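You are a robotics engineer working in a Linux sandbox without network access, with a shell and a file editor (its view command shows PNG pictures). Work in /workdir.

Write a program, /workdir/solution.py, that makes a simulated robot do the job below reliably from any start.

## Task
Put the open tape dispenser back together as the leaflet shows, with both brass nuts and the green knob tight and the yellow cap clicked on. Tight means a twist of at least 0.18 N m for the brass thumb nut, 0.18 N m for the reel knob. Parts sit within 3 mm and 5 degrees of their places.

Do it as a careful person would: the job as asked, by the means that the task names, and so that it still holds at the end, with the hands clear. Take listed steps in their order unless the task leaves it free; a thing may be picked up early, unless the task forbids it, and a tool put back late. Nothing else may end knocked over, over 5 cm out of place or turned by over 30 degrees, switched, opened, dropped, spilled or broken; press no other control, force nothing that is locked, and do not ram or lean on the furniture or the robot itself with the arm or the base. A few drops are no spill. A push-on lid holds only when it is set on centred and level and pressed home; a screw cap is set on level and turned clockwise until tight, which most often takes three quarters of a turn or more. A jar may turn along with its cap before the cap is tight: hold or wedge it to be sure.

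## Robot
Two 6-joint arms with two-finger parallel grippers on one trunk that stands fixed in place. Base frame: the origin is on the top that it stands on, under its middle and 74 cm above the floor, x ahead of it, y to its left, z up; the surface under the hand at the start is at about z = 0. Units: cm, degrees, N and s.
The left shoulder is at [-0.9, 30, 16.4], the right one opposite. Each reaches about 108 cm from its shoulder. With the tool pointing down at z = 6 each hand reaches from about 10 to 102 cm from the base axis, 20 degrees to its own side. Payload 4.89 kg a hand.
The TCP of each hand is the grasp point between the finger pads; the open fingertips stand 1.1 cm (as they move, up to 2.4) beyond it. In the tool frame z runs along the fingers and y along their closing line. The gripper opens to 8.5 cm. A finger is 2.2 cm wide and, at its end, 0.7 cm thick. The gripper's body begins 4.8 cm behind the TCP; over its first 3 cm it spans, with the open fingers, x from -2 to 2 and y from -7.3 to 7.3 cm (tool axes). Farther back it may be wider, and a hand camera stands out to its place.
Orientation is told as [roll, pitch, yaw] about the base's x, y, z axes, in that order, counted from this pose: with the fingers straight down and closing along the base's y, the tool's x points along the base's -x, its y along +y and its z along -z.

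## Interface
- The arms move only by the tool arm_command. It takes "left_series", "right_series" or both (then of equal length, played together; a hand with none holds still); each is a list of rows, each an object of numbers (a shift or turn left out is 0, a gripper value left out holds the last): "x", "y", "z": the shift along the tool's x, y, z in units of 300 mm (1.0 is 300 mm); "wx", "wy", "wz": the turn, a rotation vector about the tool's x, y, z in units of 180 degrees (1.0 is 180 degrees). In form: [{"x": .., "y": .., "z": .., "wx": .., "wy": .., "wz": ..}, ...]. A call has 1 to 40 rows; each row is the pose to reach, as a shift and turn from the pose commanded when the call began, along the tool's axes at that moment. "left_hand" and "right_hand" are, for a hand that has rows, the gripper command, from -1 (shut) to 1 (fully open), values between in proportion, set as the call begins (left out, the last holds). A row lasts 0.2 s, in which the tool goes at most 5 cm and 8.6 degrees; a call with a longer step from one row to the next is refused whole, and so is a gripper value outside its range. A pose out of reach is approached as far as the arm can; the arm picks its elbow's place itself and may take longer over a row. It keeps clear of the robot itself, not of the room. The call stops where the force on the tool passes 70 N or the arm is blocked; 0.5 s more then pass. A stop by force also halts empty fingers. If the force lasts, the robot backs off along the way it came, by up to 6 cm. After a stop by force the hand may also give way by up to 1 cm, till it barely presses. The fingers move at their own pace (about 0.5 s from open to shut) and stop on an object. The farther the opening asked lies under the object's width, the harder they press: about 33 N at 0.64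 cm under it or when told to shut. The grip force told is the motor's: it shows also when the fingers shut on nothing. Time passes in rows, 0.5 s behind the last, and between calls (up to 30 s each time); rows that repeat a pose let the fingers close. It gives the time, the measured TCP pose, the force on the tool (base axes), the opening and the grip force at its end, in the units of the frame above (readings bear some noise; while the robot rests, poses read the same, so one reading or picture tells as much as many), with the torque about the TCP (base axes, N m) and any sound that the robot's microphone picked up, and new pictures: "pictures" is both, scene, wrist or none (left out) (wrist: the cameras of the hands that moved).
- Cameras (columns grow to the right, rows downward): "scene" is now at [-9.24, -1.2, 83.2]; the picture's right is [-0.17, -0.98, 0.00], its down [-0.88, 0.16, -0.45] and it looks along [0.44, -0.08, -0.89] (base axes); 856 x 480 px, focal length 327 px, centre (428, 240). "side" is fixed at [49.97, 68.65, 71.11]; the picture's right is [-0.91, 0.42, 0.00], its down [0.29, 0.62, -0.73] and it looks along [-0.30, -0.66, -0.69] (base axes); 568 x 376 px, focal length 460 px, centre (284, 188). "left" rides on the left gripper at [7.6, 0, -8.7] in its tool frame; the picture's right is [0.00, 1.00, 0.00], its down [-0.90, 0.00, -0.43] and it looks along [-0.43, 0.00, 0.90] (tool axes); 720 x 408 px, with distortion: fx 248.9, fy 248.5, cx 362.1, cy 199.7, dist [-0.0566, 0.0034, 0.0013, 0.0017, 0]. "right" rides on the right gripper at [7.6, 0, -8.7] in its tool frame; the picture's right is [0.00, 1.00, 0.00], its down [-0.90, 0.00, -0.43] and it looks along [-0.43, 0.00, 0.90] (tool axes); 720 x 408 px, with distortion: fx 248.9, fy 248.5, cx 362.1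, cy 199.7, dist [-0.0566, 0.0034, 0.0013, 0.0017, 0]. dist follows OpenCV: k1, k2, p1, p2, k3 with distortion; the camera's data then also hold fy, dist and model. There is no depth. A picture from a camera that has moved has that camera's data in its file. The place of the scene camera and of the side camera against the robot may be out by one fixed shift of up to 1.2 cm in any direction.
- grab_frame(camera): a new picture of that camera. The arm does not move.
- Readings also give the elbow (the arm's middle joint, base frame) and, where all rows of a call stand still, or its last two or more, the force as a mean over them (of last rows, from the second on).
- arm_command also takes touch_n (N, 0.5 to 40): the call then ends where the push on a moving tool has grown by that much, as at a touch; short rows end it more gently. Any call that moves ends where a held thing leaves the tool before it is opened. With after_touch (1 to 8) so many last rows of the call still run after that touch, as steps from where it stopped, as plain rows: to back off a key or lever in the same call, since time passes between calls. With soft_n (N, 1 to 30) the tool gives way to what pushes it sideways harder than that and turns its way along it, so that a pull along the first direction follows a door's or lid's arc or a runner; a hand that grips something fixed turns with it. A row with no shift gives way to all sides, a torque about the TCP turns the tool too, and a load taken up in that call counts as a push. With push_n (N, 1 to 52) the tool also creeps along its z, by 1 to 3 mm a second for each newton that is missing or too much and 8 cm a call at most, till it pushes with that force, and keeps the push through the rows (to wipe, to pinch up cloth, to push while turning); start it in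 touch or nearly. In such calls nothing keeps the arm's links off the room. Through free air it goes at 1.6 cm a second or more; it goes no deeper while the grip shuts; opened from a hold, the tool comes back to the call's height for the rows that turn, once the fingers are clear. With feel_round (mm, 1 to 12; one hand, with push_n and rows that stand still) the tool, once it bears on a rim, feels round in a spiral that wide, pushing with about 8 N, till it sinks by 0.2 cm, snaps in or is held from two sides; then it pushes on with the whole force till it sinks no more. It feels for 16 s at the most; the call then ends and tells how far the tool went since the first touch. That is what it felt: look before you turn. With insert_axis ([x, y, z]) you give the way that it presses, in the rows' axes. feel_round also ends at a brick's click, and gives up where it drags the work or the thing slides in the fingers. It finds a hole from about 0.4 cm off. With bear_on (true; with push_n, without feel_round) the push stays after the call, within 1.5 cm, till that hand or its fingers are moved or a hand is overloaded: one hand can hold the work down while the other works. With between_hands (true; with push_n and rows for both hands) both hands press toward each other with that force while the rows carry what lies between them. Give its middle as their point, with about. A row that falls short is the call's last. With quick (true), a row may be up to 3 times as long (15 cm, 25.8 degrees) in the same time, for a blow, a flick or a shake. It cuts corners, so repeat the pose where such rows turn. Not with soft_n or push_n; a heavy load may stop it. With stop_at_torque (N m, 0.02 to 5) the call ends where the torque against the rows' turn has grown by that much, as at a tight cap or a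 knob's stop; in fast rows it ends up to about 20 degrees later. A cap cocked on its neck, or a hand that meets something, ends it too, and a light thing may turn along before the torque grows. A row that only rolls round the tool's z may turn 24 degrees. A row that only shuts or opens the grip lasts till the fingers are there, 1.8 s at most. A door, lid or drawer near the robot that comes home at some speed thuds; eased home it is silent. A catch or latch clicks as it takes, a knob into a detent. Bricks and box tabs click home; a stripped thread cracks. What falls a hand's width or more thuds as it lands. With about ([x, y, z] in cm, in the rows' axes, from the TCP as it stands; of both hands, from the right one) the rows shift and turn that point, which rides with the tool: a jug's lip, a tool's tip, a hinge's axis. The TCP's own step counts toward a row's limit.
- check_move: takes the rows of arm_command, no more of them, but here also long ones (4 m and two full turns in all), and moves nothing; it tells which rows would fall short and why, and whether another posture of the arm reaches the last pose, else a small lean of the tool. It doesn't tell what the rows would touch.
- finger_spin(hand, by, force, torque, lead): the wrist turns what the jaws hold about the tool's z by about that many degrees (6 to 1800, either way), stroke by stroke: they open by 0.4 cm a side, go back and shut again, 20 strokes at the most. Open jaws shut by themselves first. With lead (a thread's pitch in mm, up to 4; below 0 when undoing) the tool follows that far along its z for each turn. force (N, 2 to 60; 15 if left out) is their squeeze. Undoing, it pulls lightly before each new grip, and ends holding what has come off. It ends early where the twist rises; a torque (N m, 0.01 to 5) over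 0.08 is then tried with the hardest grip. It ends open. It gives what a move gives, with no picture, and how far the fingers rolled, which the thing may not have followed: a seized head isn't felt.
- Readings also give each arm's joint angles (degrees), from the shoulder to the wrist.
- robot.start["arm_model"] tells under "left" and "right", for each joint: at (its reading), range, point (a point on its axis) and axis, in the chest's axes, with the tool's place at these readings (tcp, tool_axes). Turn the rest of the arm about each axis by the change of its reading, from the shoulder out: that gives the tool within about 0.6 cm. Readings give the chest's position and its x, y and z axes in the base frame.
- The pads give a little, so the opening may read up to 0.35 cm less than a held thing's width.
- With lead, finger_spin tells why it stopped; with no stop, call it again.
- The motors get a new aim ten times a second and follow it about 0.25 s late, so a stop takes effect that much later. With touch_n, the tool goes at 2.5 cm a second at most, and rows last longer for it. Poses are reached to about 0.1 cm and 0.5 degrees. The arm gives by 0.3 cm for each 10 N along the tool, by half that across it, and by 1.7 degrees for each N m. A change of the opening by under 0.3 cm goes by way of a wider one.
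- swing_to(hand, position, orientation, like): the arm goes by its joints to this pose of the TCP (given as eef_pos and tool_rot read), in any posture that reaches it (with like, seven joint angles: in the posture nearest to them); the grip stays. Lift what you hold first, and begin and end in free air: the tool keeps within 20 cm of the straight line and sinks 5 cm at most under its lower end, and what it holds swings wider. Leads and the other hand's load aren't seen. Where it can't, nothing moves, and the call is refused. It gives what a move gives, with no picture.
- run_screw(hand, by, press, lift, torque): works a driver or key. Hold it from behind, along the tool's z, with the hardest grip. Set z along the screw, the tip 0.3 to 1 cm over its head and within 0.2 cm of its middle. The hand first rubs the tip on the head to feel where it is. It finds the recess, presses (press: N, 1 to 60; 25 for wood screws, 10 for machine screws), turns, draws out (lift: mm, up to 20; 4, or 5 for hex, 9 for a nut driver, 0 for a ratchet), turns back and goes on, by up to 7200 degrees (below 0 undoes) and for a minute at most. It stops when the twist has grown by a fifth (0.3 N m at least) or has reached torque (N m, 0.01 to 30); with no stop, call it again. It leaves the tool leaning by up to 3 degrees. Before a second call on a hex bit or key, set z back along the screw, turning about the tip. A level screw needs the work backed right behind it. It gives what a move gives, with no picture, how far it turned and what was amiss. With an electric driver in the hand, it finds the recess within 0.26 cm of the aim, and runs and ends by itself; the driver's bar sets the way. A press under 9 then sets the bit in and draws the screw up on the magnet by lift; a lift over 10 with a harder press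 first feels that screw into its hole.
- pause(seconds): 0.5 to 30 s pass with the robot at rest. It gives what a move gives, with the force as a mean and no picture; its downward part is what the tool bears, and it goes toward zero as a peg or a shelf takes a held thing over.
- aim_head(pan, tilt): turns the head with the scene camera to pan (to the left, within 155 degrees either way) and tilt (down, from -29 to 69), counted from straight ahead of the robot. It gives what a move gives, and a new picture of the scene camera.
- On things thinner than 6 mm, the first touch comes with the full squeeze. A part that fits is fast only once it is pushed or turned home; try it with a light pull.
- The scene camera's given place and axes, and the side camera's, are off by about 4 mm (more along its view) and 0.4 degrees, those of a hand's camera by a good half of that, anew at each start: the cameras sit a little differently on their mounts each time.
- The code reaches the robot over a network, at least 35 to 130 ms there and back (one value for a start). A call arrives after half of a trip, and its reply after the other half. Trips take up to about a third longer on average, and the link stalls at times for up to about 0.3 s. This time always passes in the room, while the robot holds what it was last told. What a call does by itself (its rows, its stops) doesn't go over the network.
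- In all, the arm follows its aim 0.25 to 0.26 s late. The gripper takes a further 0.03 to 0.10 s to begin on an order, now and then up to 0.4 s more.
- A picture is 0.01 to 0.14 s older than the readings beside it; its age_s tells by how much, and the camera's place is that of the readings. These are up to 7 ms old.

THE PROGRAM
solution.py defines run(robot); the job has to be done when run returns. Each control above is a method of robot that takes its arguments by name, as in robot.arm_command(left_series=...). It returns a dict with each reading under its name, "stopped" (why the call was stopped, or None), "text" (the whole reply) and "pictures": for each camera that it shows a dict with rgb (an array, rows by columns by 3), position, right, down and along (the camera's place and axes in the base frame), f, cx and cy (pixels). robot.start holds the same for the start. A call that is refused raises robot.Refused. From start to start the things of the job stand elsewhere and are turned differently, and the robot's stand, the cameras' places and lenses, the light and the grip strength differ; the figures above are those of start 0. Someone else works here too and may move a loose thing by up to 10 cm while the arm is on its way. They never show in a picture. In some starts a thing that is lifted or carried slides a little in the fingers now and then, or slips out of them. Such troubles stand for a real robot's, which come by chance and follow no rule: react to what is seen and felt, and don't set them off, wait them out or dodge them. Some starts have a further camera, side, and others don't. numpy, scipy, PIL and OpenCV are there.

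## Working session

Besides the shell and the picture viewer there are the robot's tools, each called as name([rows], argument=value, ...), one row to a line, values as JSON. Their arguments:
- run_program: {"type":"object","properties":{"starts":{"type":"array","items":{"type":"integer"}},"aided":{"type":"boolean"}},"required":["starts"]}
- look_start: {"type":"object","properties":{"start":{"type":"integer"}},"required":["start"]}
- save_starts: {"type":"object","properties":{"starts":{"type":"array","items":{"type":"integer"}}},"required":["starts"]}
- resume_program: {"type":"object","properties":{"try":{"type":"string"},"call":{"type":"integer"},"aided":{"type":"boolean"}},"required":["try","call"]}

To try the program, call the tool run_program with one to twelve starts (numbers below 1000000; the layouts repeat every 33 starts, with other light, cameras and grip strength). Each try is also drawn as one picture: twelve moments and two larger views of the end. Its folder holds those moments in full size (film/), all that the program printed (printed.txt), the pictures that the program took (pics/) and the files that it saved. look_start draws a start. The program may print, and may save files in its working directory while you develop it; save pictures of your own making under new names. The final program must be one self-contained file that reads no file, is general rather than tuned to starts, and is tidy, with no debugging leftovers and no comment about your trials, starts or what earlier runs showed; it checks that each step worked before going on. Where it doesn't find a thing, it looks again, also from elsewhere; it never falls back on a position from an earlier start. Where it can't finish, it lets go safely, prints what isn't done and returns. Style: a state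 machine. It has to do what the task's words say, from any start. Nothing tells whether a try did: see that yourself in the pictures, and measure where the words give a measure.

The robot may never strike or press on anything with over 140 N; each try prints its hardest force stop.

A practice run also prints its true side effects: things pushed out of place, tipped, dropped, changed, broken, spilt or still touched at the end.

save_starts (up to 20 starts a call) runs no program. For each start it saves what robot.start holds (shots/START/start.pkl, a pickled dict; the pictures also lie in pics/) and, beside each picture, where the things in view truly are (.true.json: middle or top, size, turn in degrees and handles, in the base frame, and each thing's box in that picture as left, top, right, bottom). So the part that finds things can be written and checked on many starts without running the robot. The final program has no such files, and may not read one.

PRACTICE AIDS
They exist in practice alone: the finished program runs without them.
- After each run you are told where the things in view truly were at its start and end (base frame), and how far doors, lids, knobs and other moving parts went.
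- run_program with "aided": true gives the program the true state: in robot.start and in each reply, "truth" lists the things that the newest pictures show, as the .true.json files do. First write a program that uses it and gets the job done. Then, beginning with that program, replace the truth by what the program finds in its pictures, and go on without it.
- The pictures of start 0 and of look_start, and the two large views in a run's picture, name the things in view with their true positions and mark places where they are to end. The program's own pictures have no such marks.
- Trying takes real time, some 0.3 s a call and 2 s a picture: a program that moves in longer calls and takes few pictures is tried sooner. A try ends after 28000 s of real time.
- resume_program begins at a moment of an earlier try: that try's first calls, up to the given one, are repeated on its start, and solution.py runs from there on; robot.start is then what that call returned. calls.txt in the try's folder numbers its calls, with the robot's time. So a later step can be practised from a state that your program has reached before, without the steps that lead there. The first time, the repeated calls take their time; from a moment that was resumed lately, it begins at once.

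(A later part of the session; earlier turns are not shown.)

```bash
cd /workdir; cat src/e_things.py src/f_plan.py src/g_find.py
```

```text
# ---------------------------------------------------------------- the dispenser and its surroundings

def rectangle(half_x, half_y, z, trim=0.0):
    corners = np.array([[half_x, half_y, z], [-half_x, half_y, z], [-half_x, -half_y, z], [half_x, -half_y, z]])
    return [(a + trim * unit(b - a), b - trim * unit(b - a)) for a, b in zip(corners, np.roll(corners, -1, 0))]


def turned(steps, rims):
    """A round shape from its steps (radius, foot, top) and its rims (height, radius)."""
    return Shape([(0, 0, *step) for step in steps], [(0, 0, *rim) for rim in rims])


def tube(radius, height, bore):
    return turned([(radius, 0, height)], itertools.product((0, height), (radius, bore)))


@dataclass(frozen=True, eq=False)
class Kind:
    """One sort of part, standing on its foot."""
    name: str
    shape: Shape
    radius: float
    height: float
    width: float            # between the pads
    hold: float             # height of the fingertips over its foot
    face: tuple             # radius and height of a ring on its plainest upper face
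    tone: tuple             # that face's colour, as `tone` gives it
    spread: tuple = (0.45, 0.15, 0.15)
    rolls: bool = True      # it can come to rest on its side
    one_way: bool = False   # its two ends differ

    @property
    def middle(self):
        return self.height / 2 * UP


BUSH = Kind("bush", tube(0.8, 0.9, 0.43), 0.8, 0.9, 1.6, 0.2, (0.62, 0.9), (4.8, 0.1, -0.5), (0.6, 0.15, 0.3))
PINCH = Kind("pinch roller", tube(1.19, 3.0, 0.43), 1.19, 3.0, 2.4, 1.0, (0.9, 3.0), (4.7, -0.3, 0.38), (0.6, 0.25, 0.2))
FEED = Kind("feed roller", tube(1.16, 3.0, 0.43), 1.16, 3.0, 2.36, 1.0, (0.8, 3.0), (5.3, 0, 0))
SLEEVE = Kind("sleeve", tube(0.77, 4.0, 0.34), 0.77, 4.0, 1.55, 1.6, (0.55, 4.0), (4.2, -0.04, -0.03))
BAR = Kind("bridge bar", Shape([], [(0, y, 0.6, radius) for y, radius in ((-5.6, 0.35), (-1.23, 0.44), (1.23, 0.44), (5.6, 0.35))],
                               rectangle(1.3, 6.8, 0.6, trim=0.2), [([-1.3, -6.8, 0], [1.3, 6.8, 0.6])]),
           6.9, 0.6, 2.6, -0.2, (0.6, 0.6), (4.7, 1.0, 0.08), (0.45, 0.35, 0.2), rolls=False)
NUT = Kind("thumb nut", tube(1.25, 1.5, 0.35), 1.25, 1.5, 2.55, 0.4, (0.8, 1.5), (4.8, 0.17, -0.72), (0.6, 0.17, 0.35))
SPOOL = Kind("guide spool", turned([(1.3, 3.3, 3.9), (0.85, 0.6, 3.3), (1.3, 0, 0.6)], itertools.product((0, 3.9), (1.3, 0.43))),
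             1.3, 3.9, 2.6, 0.3, (0.85, 3.9), (5.35, 0, -0.02))
CAP = Kind("cap", turned([(0.8, 0, 1.2), (0.55, 1.2, 1.5)], [(1.2, 0.8), (0, 0.8), (0, 0.39)]),
           0.8, 1.5, 1.6, 0.35, (0.35, 1.5), (4.9, 0.2, -0.98), (0.45, 0.15, 0.25), one_way=True)
HUB = Kind("reel hub", turned([(1.29, 2.43, 4.6), (3.53, 2.14, 2.43), (3.75, 1.24, 2.14), (4.58, 0.95, 1.24), (1.29, 0, 0.95)],
                              [(4.6, 1.29), (4.6, 0.43), (2.43, 3.53), (1.24, 4.58)]),
           4.58, 4.6, 2.58, 2.75, (3.0, 1.24), (4.33, 0, 0), rolls=False, one_way=True)
ROLL = Kind("tape roll", turned([(5.27, 0, 2.0)], [(2.0, 5.25), (2.0, 3.83), (0, 5.27)]),
            5.27, 2.0, 1.6, 1.2, (4.7, 2.0), (4.8, 1.0, 0.18), (0.45, 0.35, 0.2), rolls=False)
FLANGE = Kind("reel flange", turned([(1.95, 0.3, 1.5), (4.6, 0, 0.3)], [(1.5, 1.92), (1.5, 1.33), (0.3, 4.6)]),
              4.6, 1.5, 3.94, 0.55, (3.2, 0.3), (4.95, -0.02, 0.03), rolls=False, one_way=True)
KNOB = Kind("reel knob", tube(1.71, 1.6, 0.44), 1.71, 1.6, 3.5, 0.4, (1.1, 1.6), (4.65, -0.75, -0.43), (0.45, 0.3, 0.13))


@dataclass(frozen=True)
class Shaft:
    """A shaft or stud, in the frame of the case."""
    name: str
    x: float
    y: float
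    radius: float
    tip: float


PLATE, CASE_RIM = 5.0, 4.55
PINCH_SHAFT, FEED_SHAFT = Shaft("pinch shaft", -7.8, 1.23, 0.39, 9.55), Shaft("feed shaft", -7.8, -1.23, 0.39, 9.55)
PINCH_STUD, FEED_STUD = Shaft("pinch-side stud", -7.8, 5.6, 0.29, 10.9), Shaft("feed-side stud", -7.8, -5.6, 0.29, 10.9)
GUIDE, SPINDLE = Shaft("guide shaft", -2.6, -5.0, 0.39, 9.85), Shaft("spindle", 5.0, 1.4, 0.39, 11.1)
SHAFTS = (PINCH_SHAFT, FEED_SHAFT, PINCH_STUD, FEED_STUD, GUIDE, SPINDLE)
ROW = Shaft("row of shafts", -7.8, 0.0, 0.0, 10.9)
CASE = Shape([(shaft.x, shaft.y, shaft.radius, PLATE, shaft.tip - 0.16) for shaft in SHAFTS],
             [(shaft.x, shaft.y, shaft.tip, 0.08 + 0.4 * shaft.radius) for shaft in SHAFTS]
             + [(shaft.x, shaft.y, PLATE, shaft.radius) for shaft in SHAFTS],
             rectangle(10.68, 7.6, CASE_RIM, trim=1.0),
             [([-10.2, -7.15, 0], [10.2, 7.15, PLATE]), ([-10.68, -7.6, 0], [10.68, 7.6, CASE_RIM])])


@dataclass(frozen=True)
class Step:
    """One step of the leaflet: a part goes down a shaft till its foot is at the height of its seat."""
    kind: Kind
    shaft: Shaft
    seat: float
    pitch_mm: float = 0.0
    thread: float = 0.0     # how much of the way is screwed

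    def __str__(self):
        return f"{self.kind.name} on the {self.shaft.name}"


STEPS = (Step(BUSH, PINCH_SHAFT, PLATE), Step(BUSH, FEED_SHAFT, PLATE), Step(PINCH, PINCH_SHAFT, 5.9),
         Step(FEED, FEED_SHAFT, 5.9), Step(SLEEVE, PINCH_STUD, PLATE), Step(SLEEVE, FEED_STUD, PLATE),
         Step(BAR, ROW, 9.0), Step(NUT, PINCH_STUD, 9.6, 1.0, 0.5), Step(NUT, FEED_STUD, 9.6, 1.0, 0.5),
         Step(SPOOL, GUIDE, PLATE), Step(CAP, GUIDE, 8.97), Step(HUB, SPINDLE, PLATE), Step(ROLL, SPINDLE, 6.25),
         Step(FLANGE, SPINDLE, 8.25), Step(KNOB, SPINDLE, 9.7, 1.25, 0.85))

TRAY_TOP, BAR_REST, BIN_TOP = 0.8, 2.0, 13.0
TRAY = Shape([(1.0, y, 0.3, TRAY_TOP, 2.3) for y in (3.0, 8.6)], [], rectangle(10.0, 12.5, TRAY_TOP, trim=0.5),
             [([-10, -12.5, 0], [10, 12.5, TRAY_TOP])] + [([4.9, y - 0.5, 0], [8.7, y + 0.5, BAR_REST]) for y in (-3.4, 3.4)])
LEAFLET_RISE = np.array([np.cos(54 * DEG), 0, np.sin(54 * DEG)])
LEAFLET = Shape([], [], [([0, y, 0], [0, y + 14, 0]) for y in (-21, -7, 7)]
                + [([0, y, 0], [0, y, 0] + 20 * LEAFLET_RISE) for y in (-21, 21)],
                [([x, -21, 0], [20, 21, z]) for x, _, z in np.arange(0.3, 33.5, 1.0)[:, None] * LEAFLET_RISE]
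                + [([20, -150, 0], [40, 150, 150])])


# ---------------------------------------------------------------- the bench from above

CELL = 0.25
GRID = np.stack(np.meshgrid(np.arange(-6, 68, CELL), np.arange(-70, 76, CELL), indexing="ij"), -1)


def peaks(image, apart, count):
    """The cells of the highest local maxima of a plan."""
    rows, columns = np.nonzero(image == ndimage.maximum_filter(image, 2 * int(apart / CELL) + 1))
    best = np.argsort(-image[rows, columns])[:count]
    return list(zip(rows[best], columns[best]))


def mean_over(image, points, weights=1.0):
    """For each cell of a plan, the weighted mean of the plan at these offsets from it."""
    half = int(np.abs(points[:, :2]).max() / CELL) + 4
    kernel = np.zeros((2 * half + 1, 2 * half + 1), np.float32)
    np.add.at(kernel, tuple(np.rint(points[:, :2].T / CELL).astype(int) + half), weights / len(points))
    kernel = cv2.GaussianBlur(kernel, (0, 0), 0.5 + half / 70)
    return cv2.filter2D(image.astype(np.float32), -1, kernel, borderType=cv2.BORDER_CONSTANT)


class Plan:
    """The views laid over one another at a height: what lies at that height is sharp, and glare is outvoted."""

    def __init__(self, views, height):
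        points = np.dstack([GRID, np.broadcast_to(height, GRID.shape[:2])])
        layers = np.full((len(views), *GRID.shape[:2], 3), 999, np.float32)
        grain = np.zeros(GRID.shape, np.float32)
        for layer, view in zip(layers, views):
            offsets = points - view.place
            steep = np.hypot(offsets[..., 0], offsets[..., 1]) < -1.4 * offsets[..., 2]
            pixels = view.project(points[steep])
            layer[steep] = np.where(view.sees(pixels)[:, None], view.sample(pixels), 999)
            grain += edge_directions(layer) * (ndimage.maximum_filter(layer[..., 0], 3) < 999)[..., None]
        self.count = (layers[..., 0] < 999).sum(0)
        self.grain = grain / (self.count[..., None] + 0.5).astype(np.float32)
        middle = np.stack([np.maximum(self.count - 1, 0) // 2, self.count // 2])[..., None]
        self.colour = np.take_along_axis(np.sort(layers, axis=0), middle, 0).mean(0) * (self.count > 0)[..., None]

    def match(self, shape, level, yaws=(0.0,)):
        """For each cell, how well a shape's edges near its own height `level` fit there at best, and at which yaw."""
        flat = (np.abs(shape.points[:, 2] - level) < 0.35) & (np.abs(shape.tangents[:, 2]) < 0.1)
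        scores = []
        for yaw in yaws:
            points, tangents = (each[flat] @ turn(yaw * UP).T for each in (shape.points, shape.tangents))
            normals = doubled_angle(tangents[:, :2] * [1, -1])
            scores.append(sum(mean_over(self.grain[..., k], points, normals[:, k]) for k in range(2)))
        return np.max(scores, axis=0), np.take(yaws, np.argmax(scores, axis=0))


# ---------------------------------------------------------------- finding things

FLAT_SLACK = (1, 1, 0, 0, 0, 0.1)
RING = heading(np.arange(12) * 30 * DEG)


def find_flat(shape, level, plan, views, yaws, count, flips=(0.0,), others=()):
    """The best place for a shape that stands on the bench and has straight edges at a known height."""
    score, yaw = plan.match(shape, level, yaws)
    bodies = [Body(shape, [*GRID[cell], 0], turn((yaw[cell] + flip) * UP), FLAT_SLACK)
              for cell in peaks(score, 1.5, count) for flip in flips]
    for body in bodies:
        adjust([body], views, (6, 4, 2.5, 1.5), others)
    return max(bodies, key=lambda body: likeness(body, views, others))


def find_case(shape, views):
    return find_flat(shape, CASE_RIM, Plan(views, CASE_RIM), views, np.arange(0, 180, 3) * DEG, 4, (0.0, np.pi))


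def find_fixtures(views, case):
    """The tray, the leaflet with the wall behind it, and the blue bin if there is one."""
    plan, yaws = Plan(views, TRAY_TOP / 2), np.arange(-21, 22, 1.5) * DEG
    fixtures = [find_flat(TRAY, TRAY_TOP, plan, views, yaws, 3, others=[case]),
                find_flat(LEAFLET, 0, plan, views, yaws, 10, others=[case])]
    red, green, blue = np.moveaxis(plan.colour, -1, 0)
    bulk = ndimage.binary_opening((blue > 1.5 * red) & (blue > 1.15 * green), np.ones((17, 17)))
    if bulk.any():
        low, high = GRID[bulk].min(0) - 1.5, GRID[bulk].max(0) + 1.5
        fixtures.append(Body(Shape(blocks=[([*low, 0], [*np.where(high > GRID[-1, -1], high + 15, high), BIN_TOP])]), np.zeros(3)))
    return fixtures


def tone(colour):
    """Brightness, red against green and blue against green, as logarithms."""
    red, green, blue = np.moveaxis(np.log(colour + 12), -1, 0)
    return np.stack([(red + green + blue) / 3, red - green, blue - green], -1)


def colour_fit(kind, colour, leeway=1.0):
    """From 1 for the colour of this kind of part down to 0."""
    return 1 / (1 + (((tone(colour) - kind.tone) / kind.spread) ** 2).sum(-1) ** 2 / (5 * leeway ** 4))


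class Part(Body):
    """A part at a place."""

    def __init__(self, kind, centre, axes=np.eye(3)):
        super().__init__(kind.shape, centre - axes @ kind.middle, axes, (1, 1, 0, 0, 0, 0.1 * (kind is BAR)))
        self.kind, self.score = kind, 0.0
        if self.tipped:
            lying = abs(self.tilt - np.pi / 2) < DEG
            self.slack = np.array([0, 1, 1, 0.2, 0, 0] if lying else [0.15, 0.15, 0.15, 0.03, 0.05, 0])

    @classmethod
    def resting(cls, kind, place, floor, yaw=0.0, tilt=0.0):
        rise = kind.height / 2 * abs(np.cos(tilt)) + kind.radius * np.sin(tilt)
        return cls(kind, np.array([*place[:2], floor + rise]), turn(yaw * UP) @ turn([0, tilt, 0]))

    @property
    def centre(self):
        return self.world(self.kind.middle)

    @property
    def tilt(self):
        return np.arccos(np.clip(self.axes[2, 2], -1, 1))

    @property
    def tipped(self):
        return 8 * DEG < self.tilt < 172 * DEG

    def rate(self, views, others):
        """Notes and returns how much the pictures look like this part, by its edges and its colour."""
        radius, height = self.kind.face
        ring = self.world(radius * RING + height * UP)
        if self.tilt > 60 * DEG:
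            ring = self.centre + 0.4 * RING + 0.7 * self.kind.radius * UP
        colours = [np.zeros((0, 3))]
        for view in views:
            pixels = view.project(ring)
            hidden = np.any([body.shape.hides(body.local(ring), body.local(view.place)) for body in others], axis=0)
            colours.append(view.sample(pixels)[view.sees(pixels) & ~hidden])
        colours = np.vstack(colours)
        fit = colour_fit(self.kind, np.median(colours, axis=0), 1.3 if self.tipped else 1.0) if len(colours) else 0.0
        self.score = likeness(self, views, others) - 0.4 * (1 - fit)
        return self.score


class Scene:
    """Where the case, the fixtures and the loose parts are."""

    def __init__(self, case, fixtures):
        self.case, self.fixtures, self.parts = case, fixtures, []

    def bodies(self, near, reach, without=None):
        """The case, the fixtures, and the loose parts near a place."""
        return [self.case, *self.fixtures] + [part for part in self.parts if part is not without
                                              and np.linalg.norm((part.centre - near)[:2]) < reach + part.kind.radius]

    def seated(self, step, yaw=0.0, foot=None):
        """The part of a step on its shaft, with its foot at its seat or at another height."""
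        place = [step.shaft.x, step.shaft.y, step.seat if foot is None else foot]
        return Part(step.kind, self.case.world(place + step.kind.middle), self.case.axes @ turn(yaw * UP))

    def on_shaft(self, step, views):
        """The part of a step at that height on its shaft at which the views show it best."""
        parts = [self.seated(step, 0, foot) for foot in np.arange(step.seat - 0.1, step.shaft.tip + 0.2, 0.1)]
        part = max(parts, key=lambda part: likeness(part, views, [self.case]) - 0.08 * (part.origin[2] > step.seat + 0.25))
        part.rate(views, [self.case])
        return part

    def add_to_case(self, step):
        self.case.shape = self.case.shape.joined(step.kind.shape, np.array([step.shaft.x, step.shaft.y, step.seat]))

    def floor(self, places):
        """The height of the bench, the tray or the case's plate at these places."""
        points = np.concatenate([places[..., :2], np.zeros_like(places[..., :1])], -1)
        on_tray, on_case = ((np.abs(body.local(points)[..., :2]) < body.shape.blocks[0, 1, :2]).all(-1)
                            for body in (self.fixtures[0], self.case))
        return np.where(on_case, PLATE, np.where(on_tray, TRAY_TOP, 0.0))

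    def stances(self, kind, place, yaw):
        """The ways in which a part could rest at a place, the likelier ones first."""
        floor, yaws = float(self.floor(place)), np.arange(12) * 30 * DEG
        if kind is BAR:
            yield [Part.resting(kind, place, foot, yaw) for foot in {floor, BAR_REST if floor == TRAY_TOP else floor}]
            return
        yield [Part.resting(kind, place, foot, 0, tilt) for foot in set(self.floor(place + 0.8 * RING[:, :2]))
               for tilt in (0, np.pi)[:1 + (kind is CAP)]]
        if kind.rolls:
            tray = self.fixtures[0]
            local = tray.local(np.array([*place, 0]))[:2]
            beyond = np.abs(local) - tray.shape.blocks[0, 1, :2]
            if -0.3 < beyond.max() < max(kind.radius, kind.height / 2) + 0.5:
                outward = tray.axes[:, beyond.argmax()] * np.sign(local[beyond.argmax()])
                away = np.arctan2(outward[1], outward[0])
                if kind.height < 2:
                    leans = [(away, tilt * DEG) for tilt in (22, 32, 42, 52) if 2 * kind.radius * np.sin(tilt * DEG) > TRAY_TOP]
                else:
                    leans = [(away + change * DEG, 76 * DEG) for change in range(120, 241, 20)]
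                yield [Part.resting(kind, place, 0, *lean) for lean in leans]
            yield [Part.resting(kind, place, floor, each, np.pi / 2) for each in (yaws if kind.one_way else yaws / 2)]

    def recognise(self, kind, place, yaw, views, reach=0.6):
        """The part of this kind, in whatever stance, that the views show best near a place."""
        views = [view for view in views if np.linalg.norm(view.place[:2] - place) < 1.3 * view.place[2]]
        others, found = [self.case], []
        for guesses in self.stances(kind, place, yaw):
            scores = [snap(guess, views, level_shifts(reach, 0.15), others) for guess in guesses]
            for index in np.argsort(scores)[-3:]:
                adjust([guesses[index]], views, (2.5, 1.5, 1.5), others)
                guesses[index].rate(views, others)
                found.append(guesses[index])
            if max(part.score for part in found) > 0.62:
                break
        return max(found, key=lambda part: part.score)

    def find_parts(self, kinds, views):
        """Finds one loose part for each entry of `kinds`, as far as the views show them."""
        floor = self.floor(GRID)
        above = np.dstack([GRID, floor + 0.3]).reshape(-1, 3)
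        solid = [self.case, *self.fixtures[1:]]
        free = np.concatenate([room_distance(row, solid, 0.3) for row in np.split(above, len(GRID))]).reshape(floor.shape) > 0.25
        plan_at = functools.lru_cache(maxsize=None)(lambda level: Plan(views, floor + level))
        candidates = []
        for kind in dict.fromkeys(kinds):
            radius, height = kind.face
            outlines = [(kind.shape, height, height, radius, np.arange(0, 180, 5) * DEG if kind is BAR else (0.0,))]
            if kind.rolls:
                side = Shape(lines=rectangle(kind.height / 2, kind.radius, 0))
                outlines.append((side, 0, kind.radius, 0.4, np.arange(0, 180, 20) * DEG))
            places = []
            for shape, level, lift, radius, yaws in outlines:
                plan = plan_at(min((0.8, 1.5, 2.0, 3.0, 4.0), key=lambda each: abs(each - lift)))
                score, yaw = plan.match(shape, level, yaws)
                score = (score + 0.05) * mean_over(colour_fit(kind, plan.colour, 1.2), radius * RING) * free
                places += [(GRID[cell], yaw[cell]) for cell in peaks(score, 1.0, kinds.count(kind) + 2)
                           if all(np.linalg.norm(GRID[cell] - place) > 0.6 for place, _ in places)]
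            candidates += [self.recognise(kind, place, yaw, views) for place, yaw in places]
        self.candidates = candidates  #DEV
        self.parts, wanted = [], list(kinds)
        for part in sorted(candidates, key=lambda part: -part.score - 0.04 * min(part.kind.radius, 5)):
            if part.score > 0.25 and part.kind in wanted and not any(overlap(part, found) for found in self.parts):
                self.parts.append(part)
                wanted.remove(part.kind)


def overlap(a, b):
    return any(one.kind is not ROLL and one.distance(two.centre[None] + [0, 0, 1] * np.arange(-2, 3)[:, None]).min() < 0.3
               for one, two in ((a, b), (b, a)))


def room_distance(points, bodies, limit=10.0):
    """The distance of each point from the nearest of these bodies."""
    return np.min([body.distance(points, limit) for body in bodies] + [np.full(len(points), 99.0)], axis=0)
```

```bash
cd /workdir; cat src/m_rig.py src/n_motion.py src/o_plan.py
```

```text
# ---------------------------------------------------------------- driving the arms

ROW_SHIFT, ROW_TURN, ROWS_PER_CALL = 4.7, 8.2 * DEG, 40


class Dropped(Exception):
    """A held part has left the fingers."""


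class Arm:
    """What is known of one arm: its measured pose, the pose last commanded, and its camera's correction."""

    def __init__(self, hand, reply):
        self.hand, self.mount = hand, np.zeros(6)
        self.read(reply)
        self.resync()

    def read(self, reply):
        self.tcp = np.array(reply[self.hand + "_eef_pos"], float)
        self.axes = Rotation.from_euler("xyz", reply[self.hand + "_tool_rot"], degrees=True).as_matrix() @ POINTING_DOWN
        self.force = np.array(reply[self.hand + "_force"], float)
        self.torque = np.array(reply[self.hand + "_ft_torque"], float)
        self.opening = reply[self.hand + "_gripper_width"]
        self.grip_force = reply[self.hand + "_grip_force"]

    def resync(self):
        self.aim = (self.tcp.copy(), self.axes.copy())

    @property
    def stance(self):
        return stance_of(self.hand, *self.aim)

    def rows(self, poses):
        tcp, axes = self.aim
        return [dict(zip(("x", "y", "z", "wx", "wy", "wz"),
                         map(float, [*(p - tcp) @ axes / 30, *Rotation.from_matrix(axes.T @ r).as_rotvec() / np.pi])))
                for p, r in poses]


def straight(start, end, shift=ROW_SHIFT, turn_step=ROW_TURN):
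    """Rows along a straight line from one pose to another."""
    rotvec = Rotation.from_matrix(end[1] @ start[1].T).as_rotvec()
    count = int(np.ceil(max(np.linalg.norm(end[0] - start[0]) / shift, np.linalg.norm(rotvec) / turn_step, 1e-6)))
    return [(start[0] + (end[0] - start[0]) * k, turn(rotvec * k) @ start[1]) for k in np.arange(1, count + 1) / count]


def sweep(start, end, hand, pace=1.0):
    """Stances, a row apart, that swing the arm round its own foot from one stance to another."""
    shares = np.linspace(0, 1, 13)
    poses = [pose_of(hand, start + (end - start) * k) for k in shares]
    effort = np.cumsum([0] + [max(np.linalg.norm(b[0] - a[0]) / ROW_SHIFT, angle_between(a[1], b[1]) / ROW_TURN, 1e-6)
                              for a, b in zip(poses, poses[1:])]) / pace
    marks = np.linspace(0, effort[-1], int(np.ceil(effort[-1])) + 1)[1:]
    return [start + (end - start) * k for k in np.interp(marks, effort, shares)]


class Rig:
    """The robot's controls, with the bookkeeping of poses."""

    def __init__(self, robot):
        self.robot = robot
        self.arms = {hand: Arm(hand, robot.start) for hand in HANDS}
        self.cap_clicked = False

    def call(self, control, **arguments):
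        reply = getattr(self.robot, control)(**arguments)
        for arm in self.arms.values():
            arm.read(reply)
        for sound in re.findall(r"\b(snap|pop)\b", reply["text"]):
            self.cap_clicked = sound == "snap"
        if "left the tool" in reply["text"]:
            for arm in self.arms.values():
                arm.resync()
            raise Dropped
        return reply

    def follow(self, paths, openings=None, **options):
        """Plays rows of poses for one hand or both; the reply's "complete" tells whether all were reached."""
        length = max(map(len, paths.values()))
        paths = {hand: path + path[-1:] * (length - len(path)) for hand, path in paths.items()}
        grips = {hand + "_hand": float(np.clip(2 * opening / FULL_OPENING - 1, -1, 1))
                 for hand, opening in (openings or {}).items() if opening is not None}
        for first in range(0, length, ROWS_PER_CALL):
            chunk = {hand: path[first:first + ROWS_PER_CALL] for hand, path in paths.items()}
            series = {hand + "_series": self.arms[hand].rows(path) for hand, path in chunk.items()}
            reply = self.call("arm_command", **series, **grips, **options)
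            reply["complete"] = not reply["stopped"] and "out of reach" not in reply["text"]
            for hand, path in chunk.items():
                arm = self.arms[hand]
                arm.aim = path[-1]
                if not reply["complete"] or "push_n" in options or np.linalg.norm(arm.tcp - arm.aim[0]) > 0.6:
                    arm.resync()
            if not reply["complete"]:
                break
        return reply

    def balls(self, hand):
        return arm_balls(hand, self.arms[hand].stance)

    def look(self, hand):
        picture = self.robot.grab_frame(camera=hand)["pictures"][hand]
        in_the_way = np.vstack([HEAD_POLE + [0, 0, 0, 1.5], *self.balls(hand)[:2], *self.balls(other(hand))])
        return View(hand, picture, self.arms[hand].mount, self.arms[hand].opening, in_the_way)


# ---------------------------------------------------------------- finding a way

SURE_GAP = 2.8
TALLEST_THING, TALLEST_LOOSE_PART = 11.4, 5.5
PARKING = [np.array([azimuth * DEG, 44.0, 42.0, np.pi / 2, 0, 0]) for azimuth in (50, 90, 125, 160)]
PARKED_BALLS = {hand: arm_balls(hand, PARKING[2]) for hand in HANDS}


class NoWay(Exception):
    """An arm cannot get where it is asked to."""


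def robot_gap(hand, stance, other_stance=None):
    """How far an arm stays from itself, the head's pole and the other arm (parked, if no stance is given)."""
    if not in_range(stance):
        return -9.0
    upper, fore, lower = arm_balls(hand, stance)
    around = [HEAD_POLE, *(PARKED_BALLS[other(hand)] if other_stance is None else arm_balls(other(hand), other_stance))]
    return min(gap(np.vstack([upper[5:], fore, lower]), np.vstack(around)), gap(lower[3:], np.vstack([upper, fore[:8]])),
               gap(lower[:3], upper))


def covering_balls(part, tcp, axes):
    """Balls, in tool axes, that cover a held part."""
    points = (part.world(part.shape.points[::4]) - tcp) @ axes
    return np.column_stack([points, np.full(len(points), 0.3)])


class Mover:
    """Moves the arms through free air: over all loose things, and clear of the robot and the fixtures."""

    def __init__(self, rig, solids):
        self.rig, self.solids = rig, solids
        self.load = {hand: np.zeros((0, 4)) for hand in HANDS}

    def balls(self, hand, stance, opening):
        """Balls that cover the forearm, the hand and its load."""
        tcp, axes = pose_of(hand, stance)
        tips = [[0, side * (opening / 2 + 0.4), z, radius] for side in (1, -1) for z, radius in ((1.2, 1.3), (-2, 2.4))]
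        carried = np.vstack([tips, self.load[hand]])
        return np.vstack([*arm_balls(hand, stance)[1:], np.column_stack([tcp + carried[:, :3] @ axes.T, carried[:, 3]])])

    def air_gap(self, hand, stance, opening, level=TALLEST_THING):
        """How far an arm and its load stay from the solids and above a level."""
        balls = self.balls(hand, stance, opening)
        return (np.minimum(room_distance(balls[:, :3], self.solids), balls[:, 2] - level) - balls[:, 3]).min()

    def route(self, hand, goal, opening, other_stance):
        """Stances that lead to the goal, first up, then across and then down; None if there are none."""
        start = self.rig.arms[hand].stance
        robot_need = min(SURE_GAP, robot_gap(hand, start, other_stance), robot_gap(hand, goal, other_stance)) - 0.3
        lowest = [(self.balls(hand, stance, opening) @ [0, 0, 1, -1]).min() for stance in (start, goal)]
        for height, reach, upright in itertools.product(TALLEST_THING + np.array([1.4, 6, 12, 19]), (0, 42, 54), (False, True)):
            first, last = (stance + [0, 0, max(height - z, 0), 0, 0, 0] for stance, z in zip((start, goal), lowest))
            between = [np.array([stance[0], reach or stance[1], stance[2], *((np.pi / 2, 0) if upright else stance[3:5]), stance[5]])
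                       for stance in (first, last)]
            corners = [start, first, *between, last, goal]
            legs = [sweep(a, b, hand) if np.abs(a - b).max() > 1e-6 else [] for a, b in zip(corners, corners[1:])]
            air_need = min(1.2, *(self.air_gap(hand, stance, opening) - 0.1 for stance in (first, last)))
            if (all(self.air_gap(hand, stance, opening) > air_need for stance in sum(legs[1:4], []))
                    and all(robot_gap(hand, stance, other_stance) > robot_need for stance in sum(legs, []))):
                return sum(legs, []) or [goal]
        return None

    def play(self, hand, stances, opening=None, settle=0):
        poses = [pose_of(hand, stance) for stance in stances]
        reply = self.rig.follow({hand: poses + poses[-1:] * settle}, {hand: opening})
        if not reply["complete"]:
            raise NoWay(reply["stopped"] or "out of reach")

    def travel(self, hand, pose, opening=None, onward=(), settle=2):
        """Takes a hand to a pose, first parking the other arm if it is in the way of that or the onward poses."""
        goals, idle = [stance_of(hand, *each) for each in (pose, *onward)], self.rig.arms[other(hand)]
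        width = max(self.rig.arms[hand].opening, opening or 0)
        places = [idle.stance] + PARKING
        gaps = [min(SURE_GAP, *(robot_gap(hand, goal, place) for goal in goals)) for place in places]
        for choice in np.argsort(-np.round(gaps, 1), kind="stable"):
            way = gaps[choice] > 0 and self.route(hand, goals[0], width, places[choice])
            if way and choice > 0:
                retreat = self.route(idle.hand, places[choice], idle.opening, self.rig.arms[hand].stance)
                if not retreat:
                    continue
                self.play(idle.hand, retreat)
            if way:
                return self.play(hand, way, opening, settle)
        raise NoWay("no free way")

    def line(self, hand, pose, opening=None, settle=0, shift=ROW_SHIFT, **options):
        """Moves a hand along a straight line, without any check."""
        poses = straight(self.rig.arms[hand].aim, pose, shift)
        return self.rig.follow({hand: poses + poses[-1:] * settle}, {hand: opening}, **options)

    def draw_in(self):
        """Brings both hands up and back toward their own shoulders, away from whatever stands ahead."""
        paths = {}
        for hand, arm in self.rig.arms.items():
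            goal = arm.stance
            goal[1:3] = min(goal[1], 44), max(goal[2], 42)
            paths[hand] = [pose_of(hand, stance) for stance in sweep(arm.stance, goal, hand)]
        self.rig.follow(paths)

    def peek(self, hand, poses, opening=None):
        """A view from the first of these poses that the hand can reach, or None."""
        for pose in poses:
            stance = stance_of(hand, *pose)
            if robot_gap(hand, stance) > SURE_GAP and self.air_gap(hand, stance, opening or 0, TALLEST_LOOSE_PART) > 1:
                with contextlib.suppress(NoWay):
                    self.travel(hand, pose, opening)
                    return self.rig.look(hand)
        return None


def eye_poses(target, distance, yaw, tilt=0.0):
    """Tool poses, at about that yaw, from which the camera has the target above the fingers in its picture."""
    for change in (0, 20, -20, 40, -40, 70, -70):
        axes = tool_axes(yaw + change * DEG, tilt)
        yield target - axes @ (CAMERA_PLACE + distance * unit(np.array([-0.24, 0, 1]))), axes


# ---------------------------------------------------------------- choosing grips

YAWS = np.arange(0, 360, 15) * DEG
FINGER_HALF_WIDTH = 1.1
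TILTS = np.array([0, 12, -12, 24, -24, 32, -32, 39, -40, -46, -52]) * DEG
PLAYS = (1.4, 0.8)
ROLL_WALL = 4.55
MOST_ROOM = 4.0
SPOTS = np.array([(x, y, 0.4) for x in range(16, 48, 2) for y in range(-50, 51, 2) if np.hypot(x - 6, abs(y) - 42) > 30])


@functools.lru_cache(maxsize=None)
def hand_clouds(opening):
    """Points, in tool axes, on the faces of the fingers' ends, and on those of the rest of the hand."""
    clouds = [], []
    for low, high in gripper_boxes(opening):
        is_end = high[2] > fingertip(opening) - 2
        counts = ((high - low) / (0.45 if is_end else 1.3)).astype(int) + 2
        grid = np.stack(np.meshgrid(*map(np.linspace, low, high, counts)), -1)
        clouds[not is_end].append(grid[((grid == low) | (grid == high)).any(-1) & (grid[..., 2] > -14)])
    return np.vstack(clouds[0]), np.vstack(clouds[1])


def best_of(options, merit, most):
    """Of (worth, option) pairs, the best sum of worth and merit, with its option; no merit exceeds `most`."""
    best = (-np.inf, None)
    for worth, option in sorted(options, key=lambda pair: -pair[0]):
        if worth + most <= best[0]:
            break
        best = max(best, (worth + merit(option), option), key=lambda pair: pair[0])
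    return best


class Grip:
    """How a hand holds a part: the tool's pose in the part's frame, and the opening that frees it."""

    def __init__(self, hand, part, pose, opening):
        self.hand, self.kind, self.opening = hand, part.kind, opening
        self.tcp, self.axes = part.local(pose[0]), part.axes.T @ pose[1]

    def pose(self, part):
        """Where the tool is when the part is there."""
        return part.world(self.tcp), part.axes @ self.axes

    def part(self, tcp, axes):
        """Where the part is when the tool is there."""
        return Part(self.kind, tcp + axes @ self.axes.T @ (self.kind.middle - self.tcp), axes @ self.axes.T)

    @property
    def slant(self):
        """The tool's tilt at which the part stands upright."""
        up = self.axes[2] if self.kind.one_way else -self.axes[2] * np.sign(self.axes[2, 2])
        return np.arctan2(-up[0], -up[2])


class Planner:
    """Chooses how to take a part, and how to hold it over its shaft or set it down."""

    def __init__(self, scene):
        self.scene = scene

    @staticmethod
    def ease(hand, pose):
        """How easily an arm takes a pose; minus infinity if it cannot."""
        stance = stance_of(hand, *pose)
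        if not in_range(stance):
            return -np.inf
        robot = min(robot_gap(hand, stance + [0, 0, rise, 0, 0, 0]) for rise in (0, 12))
        return 0.3 * min(robot, 4) - 0.3 * abs(stance[5]) - 0.02 * stance[1] if robot > 0.5 else -np.inf

    @staticmethod
    def room(hand, pose, opening, bodies):
        """How much room a hand has at a pose, up to MOST_ROOM; minus infinity where it does not fit."""
        ends, rest = (pose[0] + cloud @ pose[1].T for cloud in hand_clouds(round(opening, 1)))
        arm = np.vstack(arm_balls(hand, stance_of(hand, *pose))[1:])[:-len(HAND_BALLS)]
        room = min(room_distance(ends + 0.45 * UP, bodies, 1).min(), room_distance(rest, bodies, 2).min() / 1.5,
                   rest[:, 2].min() / 1.5, (np.minimum(room_distance(arm[:, :3], bodies), arm[:, 2]) - arm[:, 3]).min() / 2)
        if room < 0.15 or room_distance(ends, bodies, 0).min() < -0.1:
            return -np.inf
        return 5 * min(room, 0.6) + min(room, 1.0)

    def grip_poses(self, part, yaw, tilt, offsets=(0.0,), rises=(0.0,)):
        """Tool poses at which the pads lie on a part, each with the length over which they touch it."""
        kind, axes = part.kind, tool_axes(yaw, tilt)
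        floor = float(self.scene.floor(part.centre))
        line = part.world(np.linspace(0, kind.height, 21)[:, None] * UP) + (kind is ROLL) * ROLL_WALL * axes[:, 1]
        lowest = max(floor + 0.15, part.centre[2] - 1.0 if part.tipped else line[:, 2].min() + kind.hold)
        above = line[line[:, 2] > lowest]
        for offset, rise in itertools.product(offsets, rises):
            middle = above.mean(0) + offset * axes[:, 0]
            tip = middle + axes[:, 2] * (lowest + rise + FINGER_HALF_WIDTH * abs(np.sin(tilt)) - middle[2]) / axes[2, 2]
            across, _, along = ((line - tip) @ axes).T
            yield (tip - fingertip(kind.width) * axes[:, 2], axes), kind.height * np.mean((np.abs(across) < FINGER_HALF_WIDTH) & (along < 0))

    @staticmethod
    def grip_yaws(part):
        """The tool's yaws at which the pads lie flat on a part."""
        if part.kind is BAR or part.tipped:
            along = part.axes[:, 1 if part.kind is BAR else 2]
            return np.arctan2(along[1], along[0]) + np.array([0, np.pi])
        return YAWS

    def best_grip(self, part, options):
        """Of (worth, grip) pairs, the best for which there is room, and its merit."""
        bodies = self.scene.bodies(part.centre, 16, part)
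        return best_of(options, lambda grip: self.room(grip.hand, grip.pose(part), grip.opening, bodies), MOST_ROOM)

    def seating(self, grip, step):
        """The merit and the turn against the case with which a held part best goes on its shaft."""
        bodies, options = [self.scene.case, *self.scene.fixtures[1:]], []
        for yaw in (0, np.pi) if step.kind is BAR else YAWS - np.arctan2(grip.axes[1, 0], grip.axes[0, 0]):
            pose = grip.pose(self.scene.seated(step, yaw))
            room_to_spin = -abs(stance_of(grip.hand, *pose)[5] - 30 * DEG) if step.pitch_mm else 0
            options.append((self.ease(grip.hand, pose) + room_to_spin, yaw))
        return best_of(options, lambda yaw: self.room(grip.hand, grip.pose(self.scene.seated(step, yaw)), grip.opening, bodies),
                       MOST_ROOM)

    def straight_grip(self, part, step):
        """The best grip from straight above with which an upright part can go on its shaft, or None."""
        if part.tipped or (part.kind.one_way and part.tilt > np.pi / 2):
            return None
        options = []
        for hand in HANDS:
            poses = [(self.ease(hand, pose), pose) for yaw in self.grip_yaws(part) for pose, _ in self.grip_poses(part, yaw, 0.0)]
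            options.append(self.best_grip(part, [(ease + 2 * play, Grip(hand, part, pose, part.kind.width + play))
                                                 for ease, pose in poses for play in PLAYS]))
        return best_of(options, lambda grip: self.seating(grip, step)[0], MOST_ROOM + 1)[1]

    @staticmethod
    def resting_tilt(grip):
        """The tool's tilt for setting a held part down, and whether it will then stand."""
        kind, slant = grip.kind, grip.slant
        rights_itself = max(0.8 * (np.arctan2(kind.radius, kind.height / 2) - 25 * DEG), 0) * kind.rolls
        tilt = np.sign(slant) * max(abs(slant) - rights_itself, min(abs(slant), 25 * DEG))
        if TILTS.min() - DEG < tilt < TILTS.max() + 2 * DEG or not kind.rolls:
            return tilt, True
        return slant - np.sign(slant) * np.pi / 2, False

    def resting_place(self, grip, part):
        """The tool's pose for setting a held part down on a free spot of the bench, or None."""
        kind, tilt, options = grip.kind, self.resting_tilt(grip)[0], []
        bodies = self.scene.bodies(part.centre, np.inf, part)
        worths = np.minimum(room_distance(SPOTS, bodies) - kind.radius, 7) - np.linalg.norm(SPOTS - part.centre, axis=1) / 15
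        for index, yaw in itertools.product(np.argsort(-worths)[:40:5], YAWS[::2]):
            axes = tool_axes(yaw, tilt)
            held = grip.part(np.zeros(3), axes)
            tcp = Part.resting(kind, SPOTS[index], 0, 0, held.tilt * kind.rolls).centre - held.centre
            tcp[2] = max(tcp[2], 0.1 - (hand_clouds(kind.width)[0] @ axes[2]).min())
            options.append((worths[index] + self.ease(grip.hand, (tcp, axes)), (tcp, axes)))
        return best_of(options, lambda pose: self.room(grip.hand, pose, grip.opening, bodies), MOST_ROOM)[1]

    def any_grip(self, part):
        """The best grip, at any tilt, with which a part can be brought to a free spot, standing if possible; or None."""
        options, yaws = [], self.grip_yaws(part)
        for hand, yaw, tilt in itertools.product(HANDS, yaws[::1 + (len(yaws) > 2)], TILTS):
            poses = list(self.grip_poses(part, yaw, tilt, (0, 0.5, -0.5), (0, 0.3)))
            ease = self.ease(hand, poses[0][0])
            for (pose, contact), play in itertools.product(poses if ease > -np.inf else [], PLAYS):
                grip = Grip(hand, part, pose, part.kind.width + play)
                end_tilt, stands = self.resting_tilt(grip)
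                if contact > 0.3 and TILTS.min() - DEG < end_tilt < TILTS.max() + 2 * DEG:
                    options.append((ease + 6 * stands + 2 * min(contact, 1.2) + play - abs(tilt) - abs(end_tilt), grip))
        return self.best_grip(part, options)[1]
```

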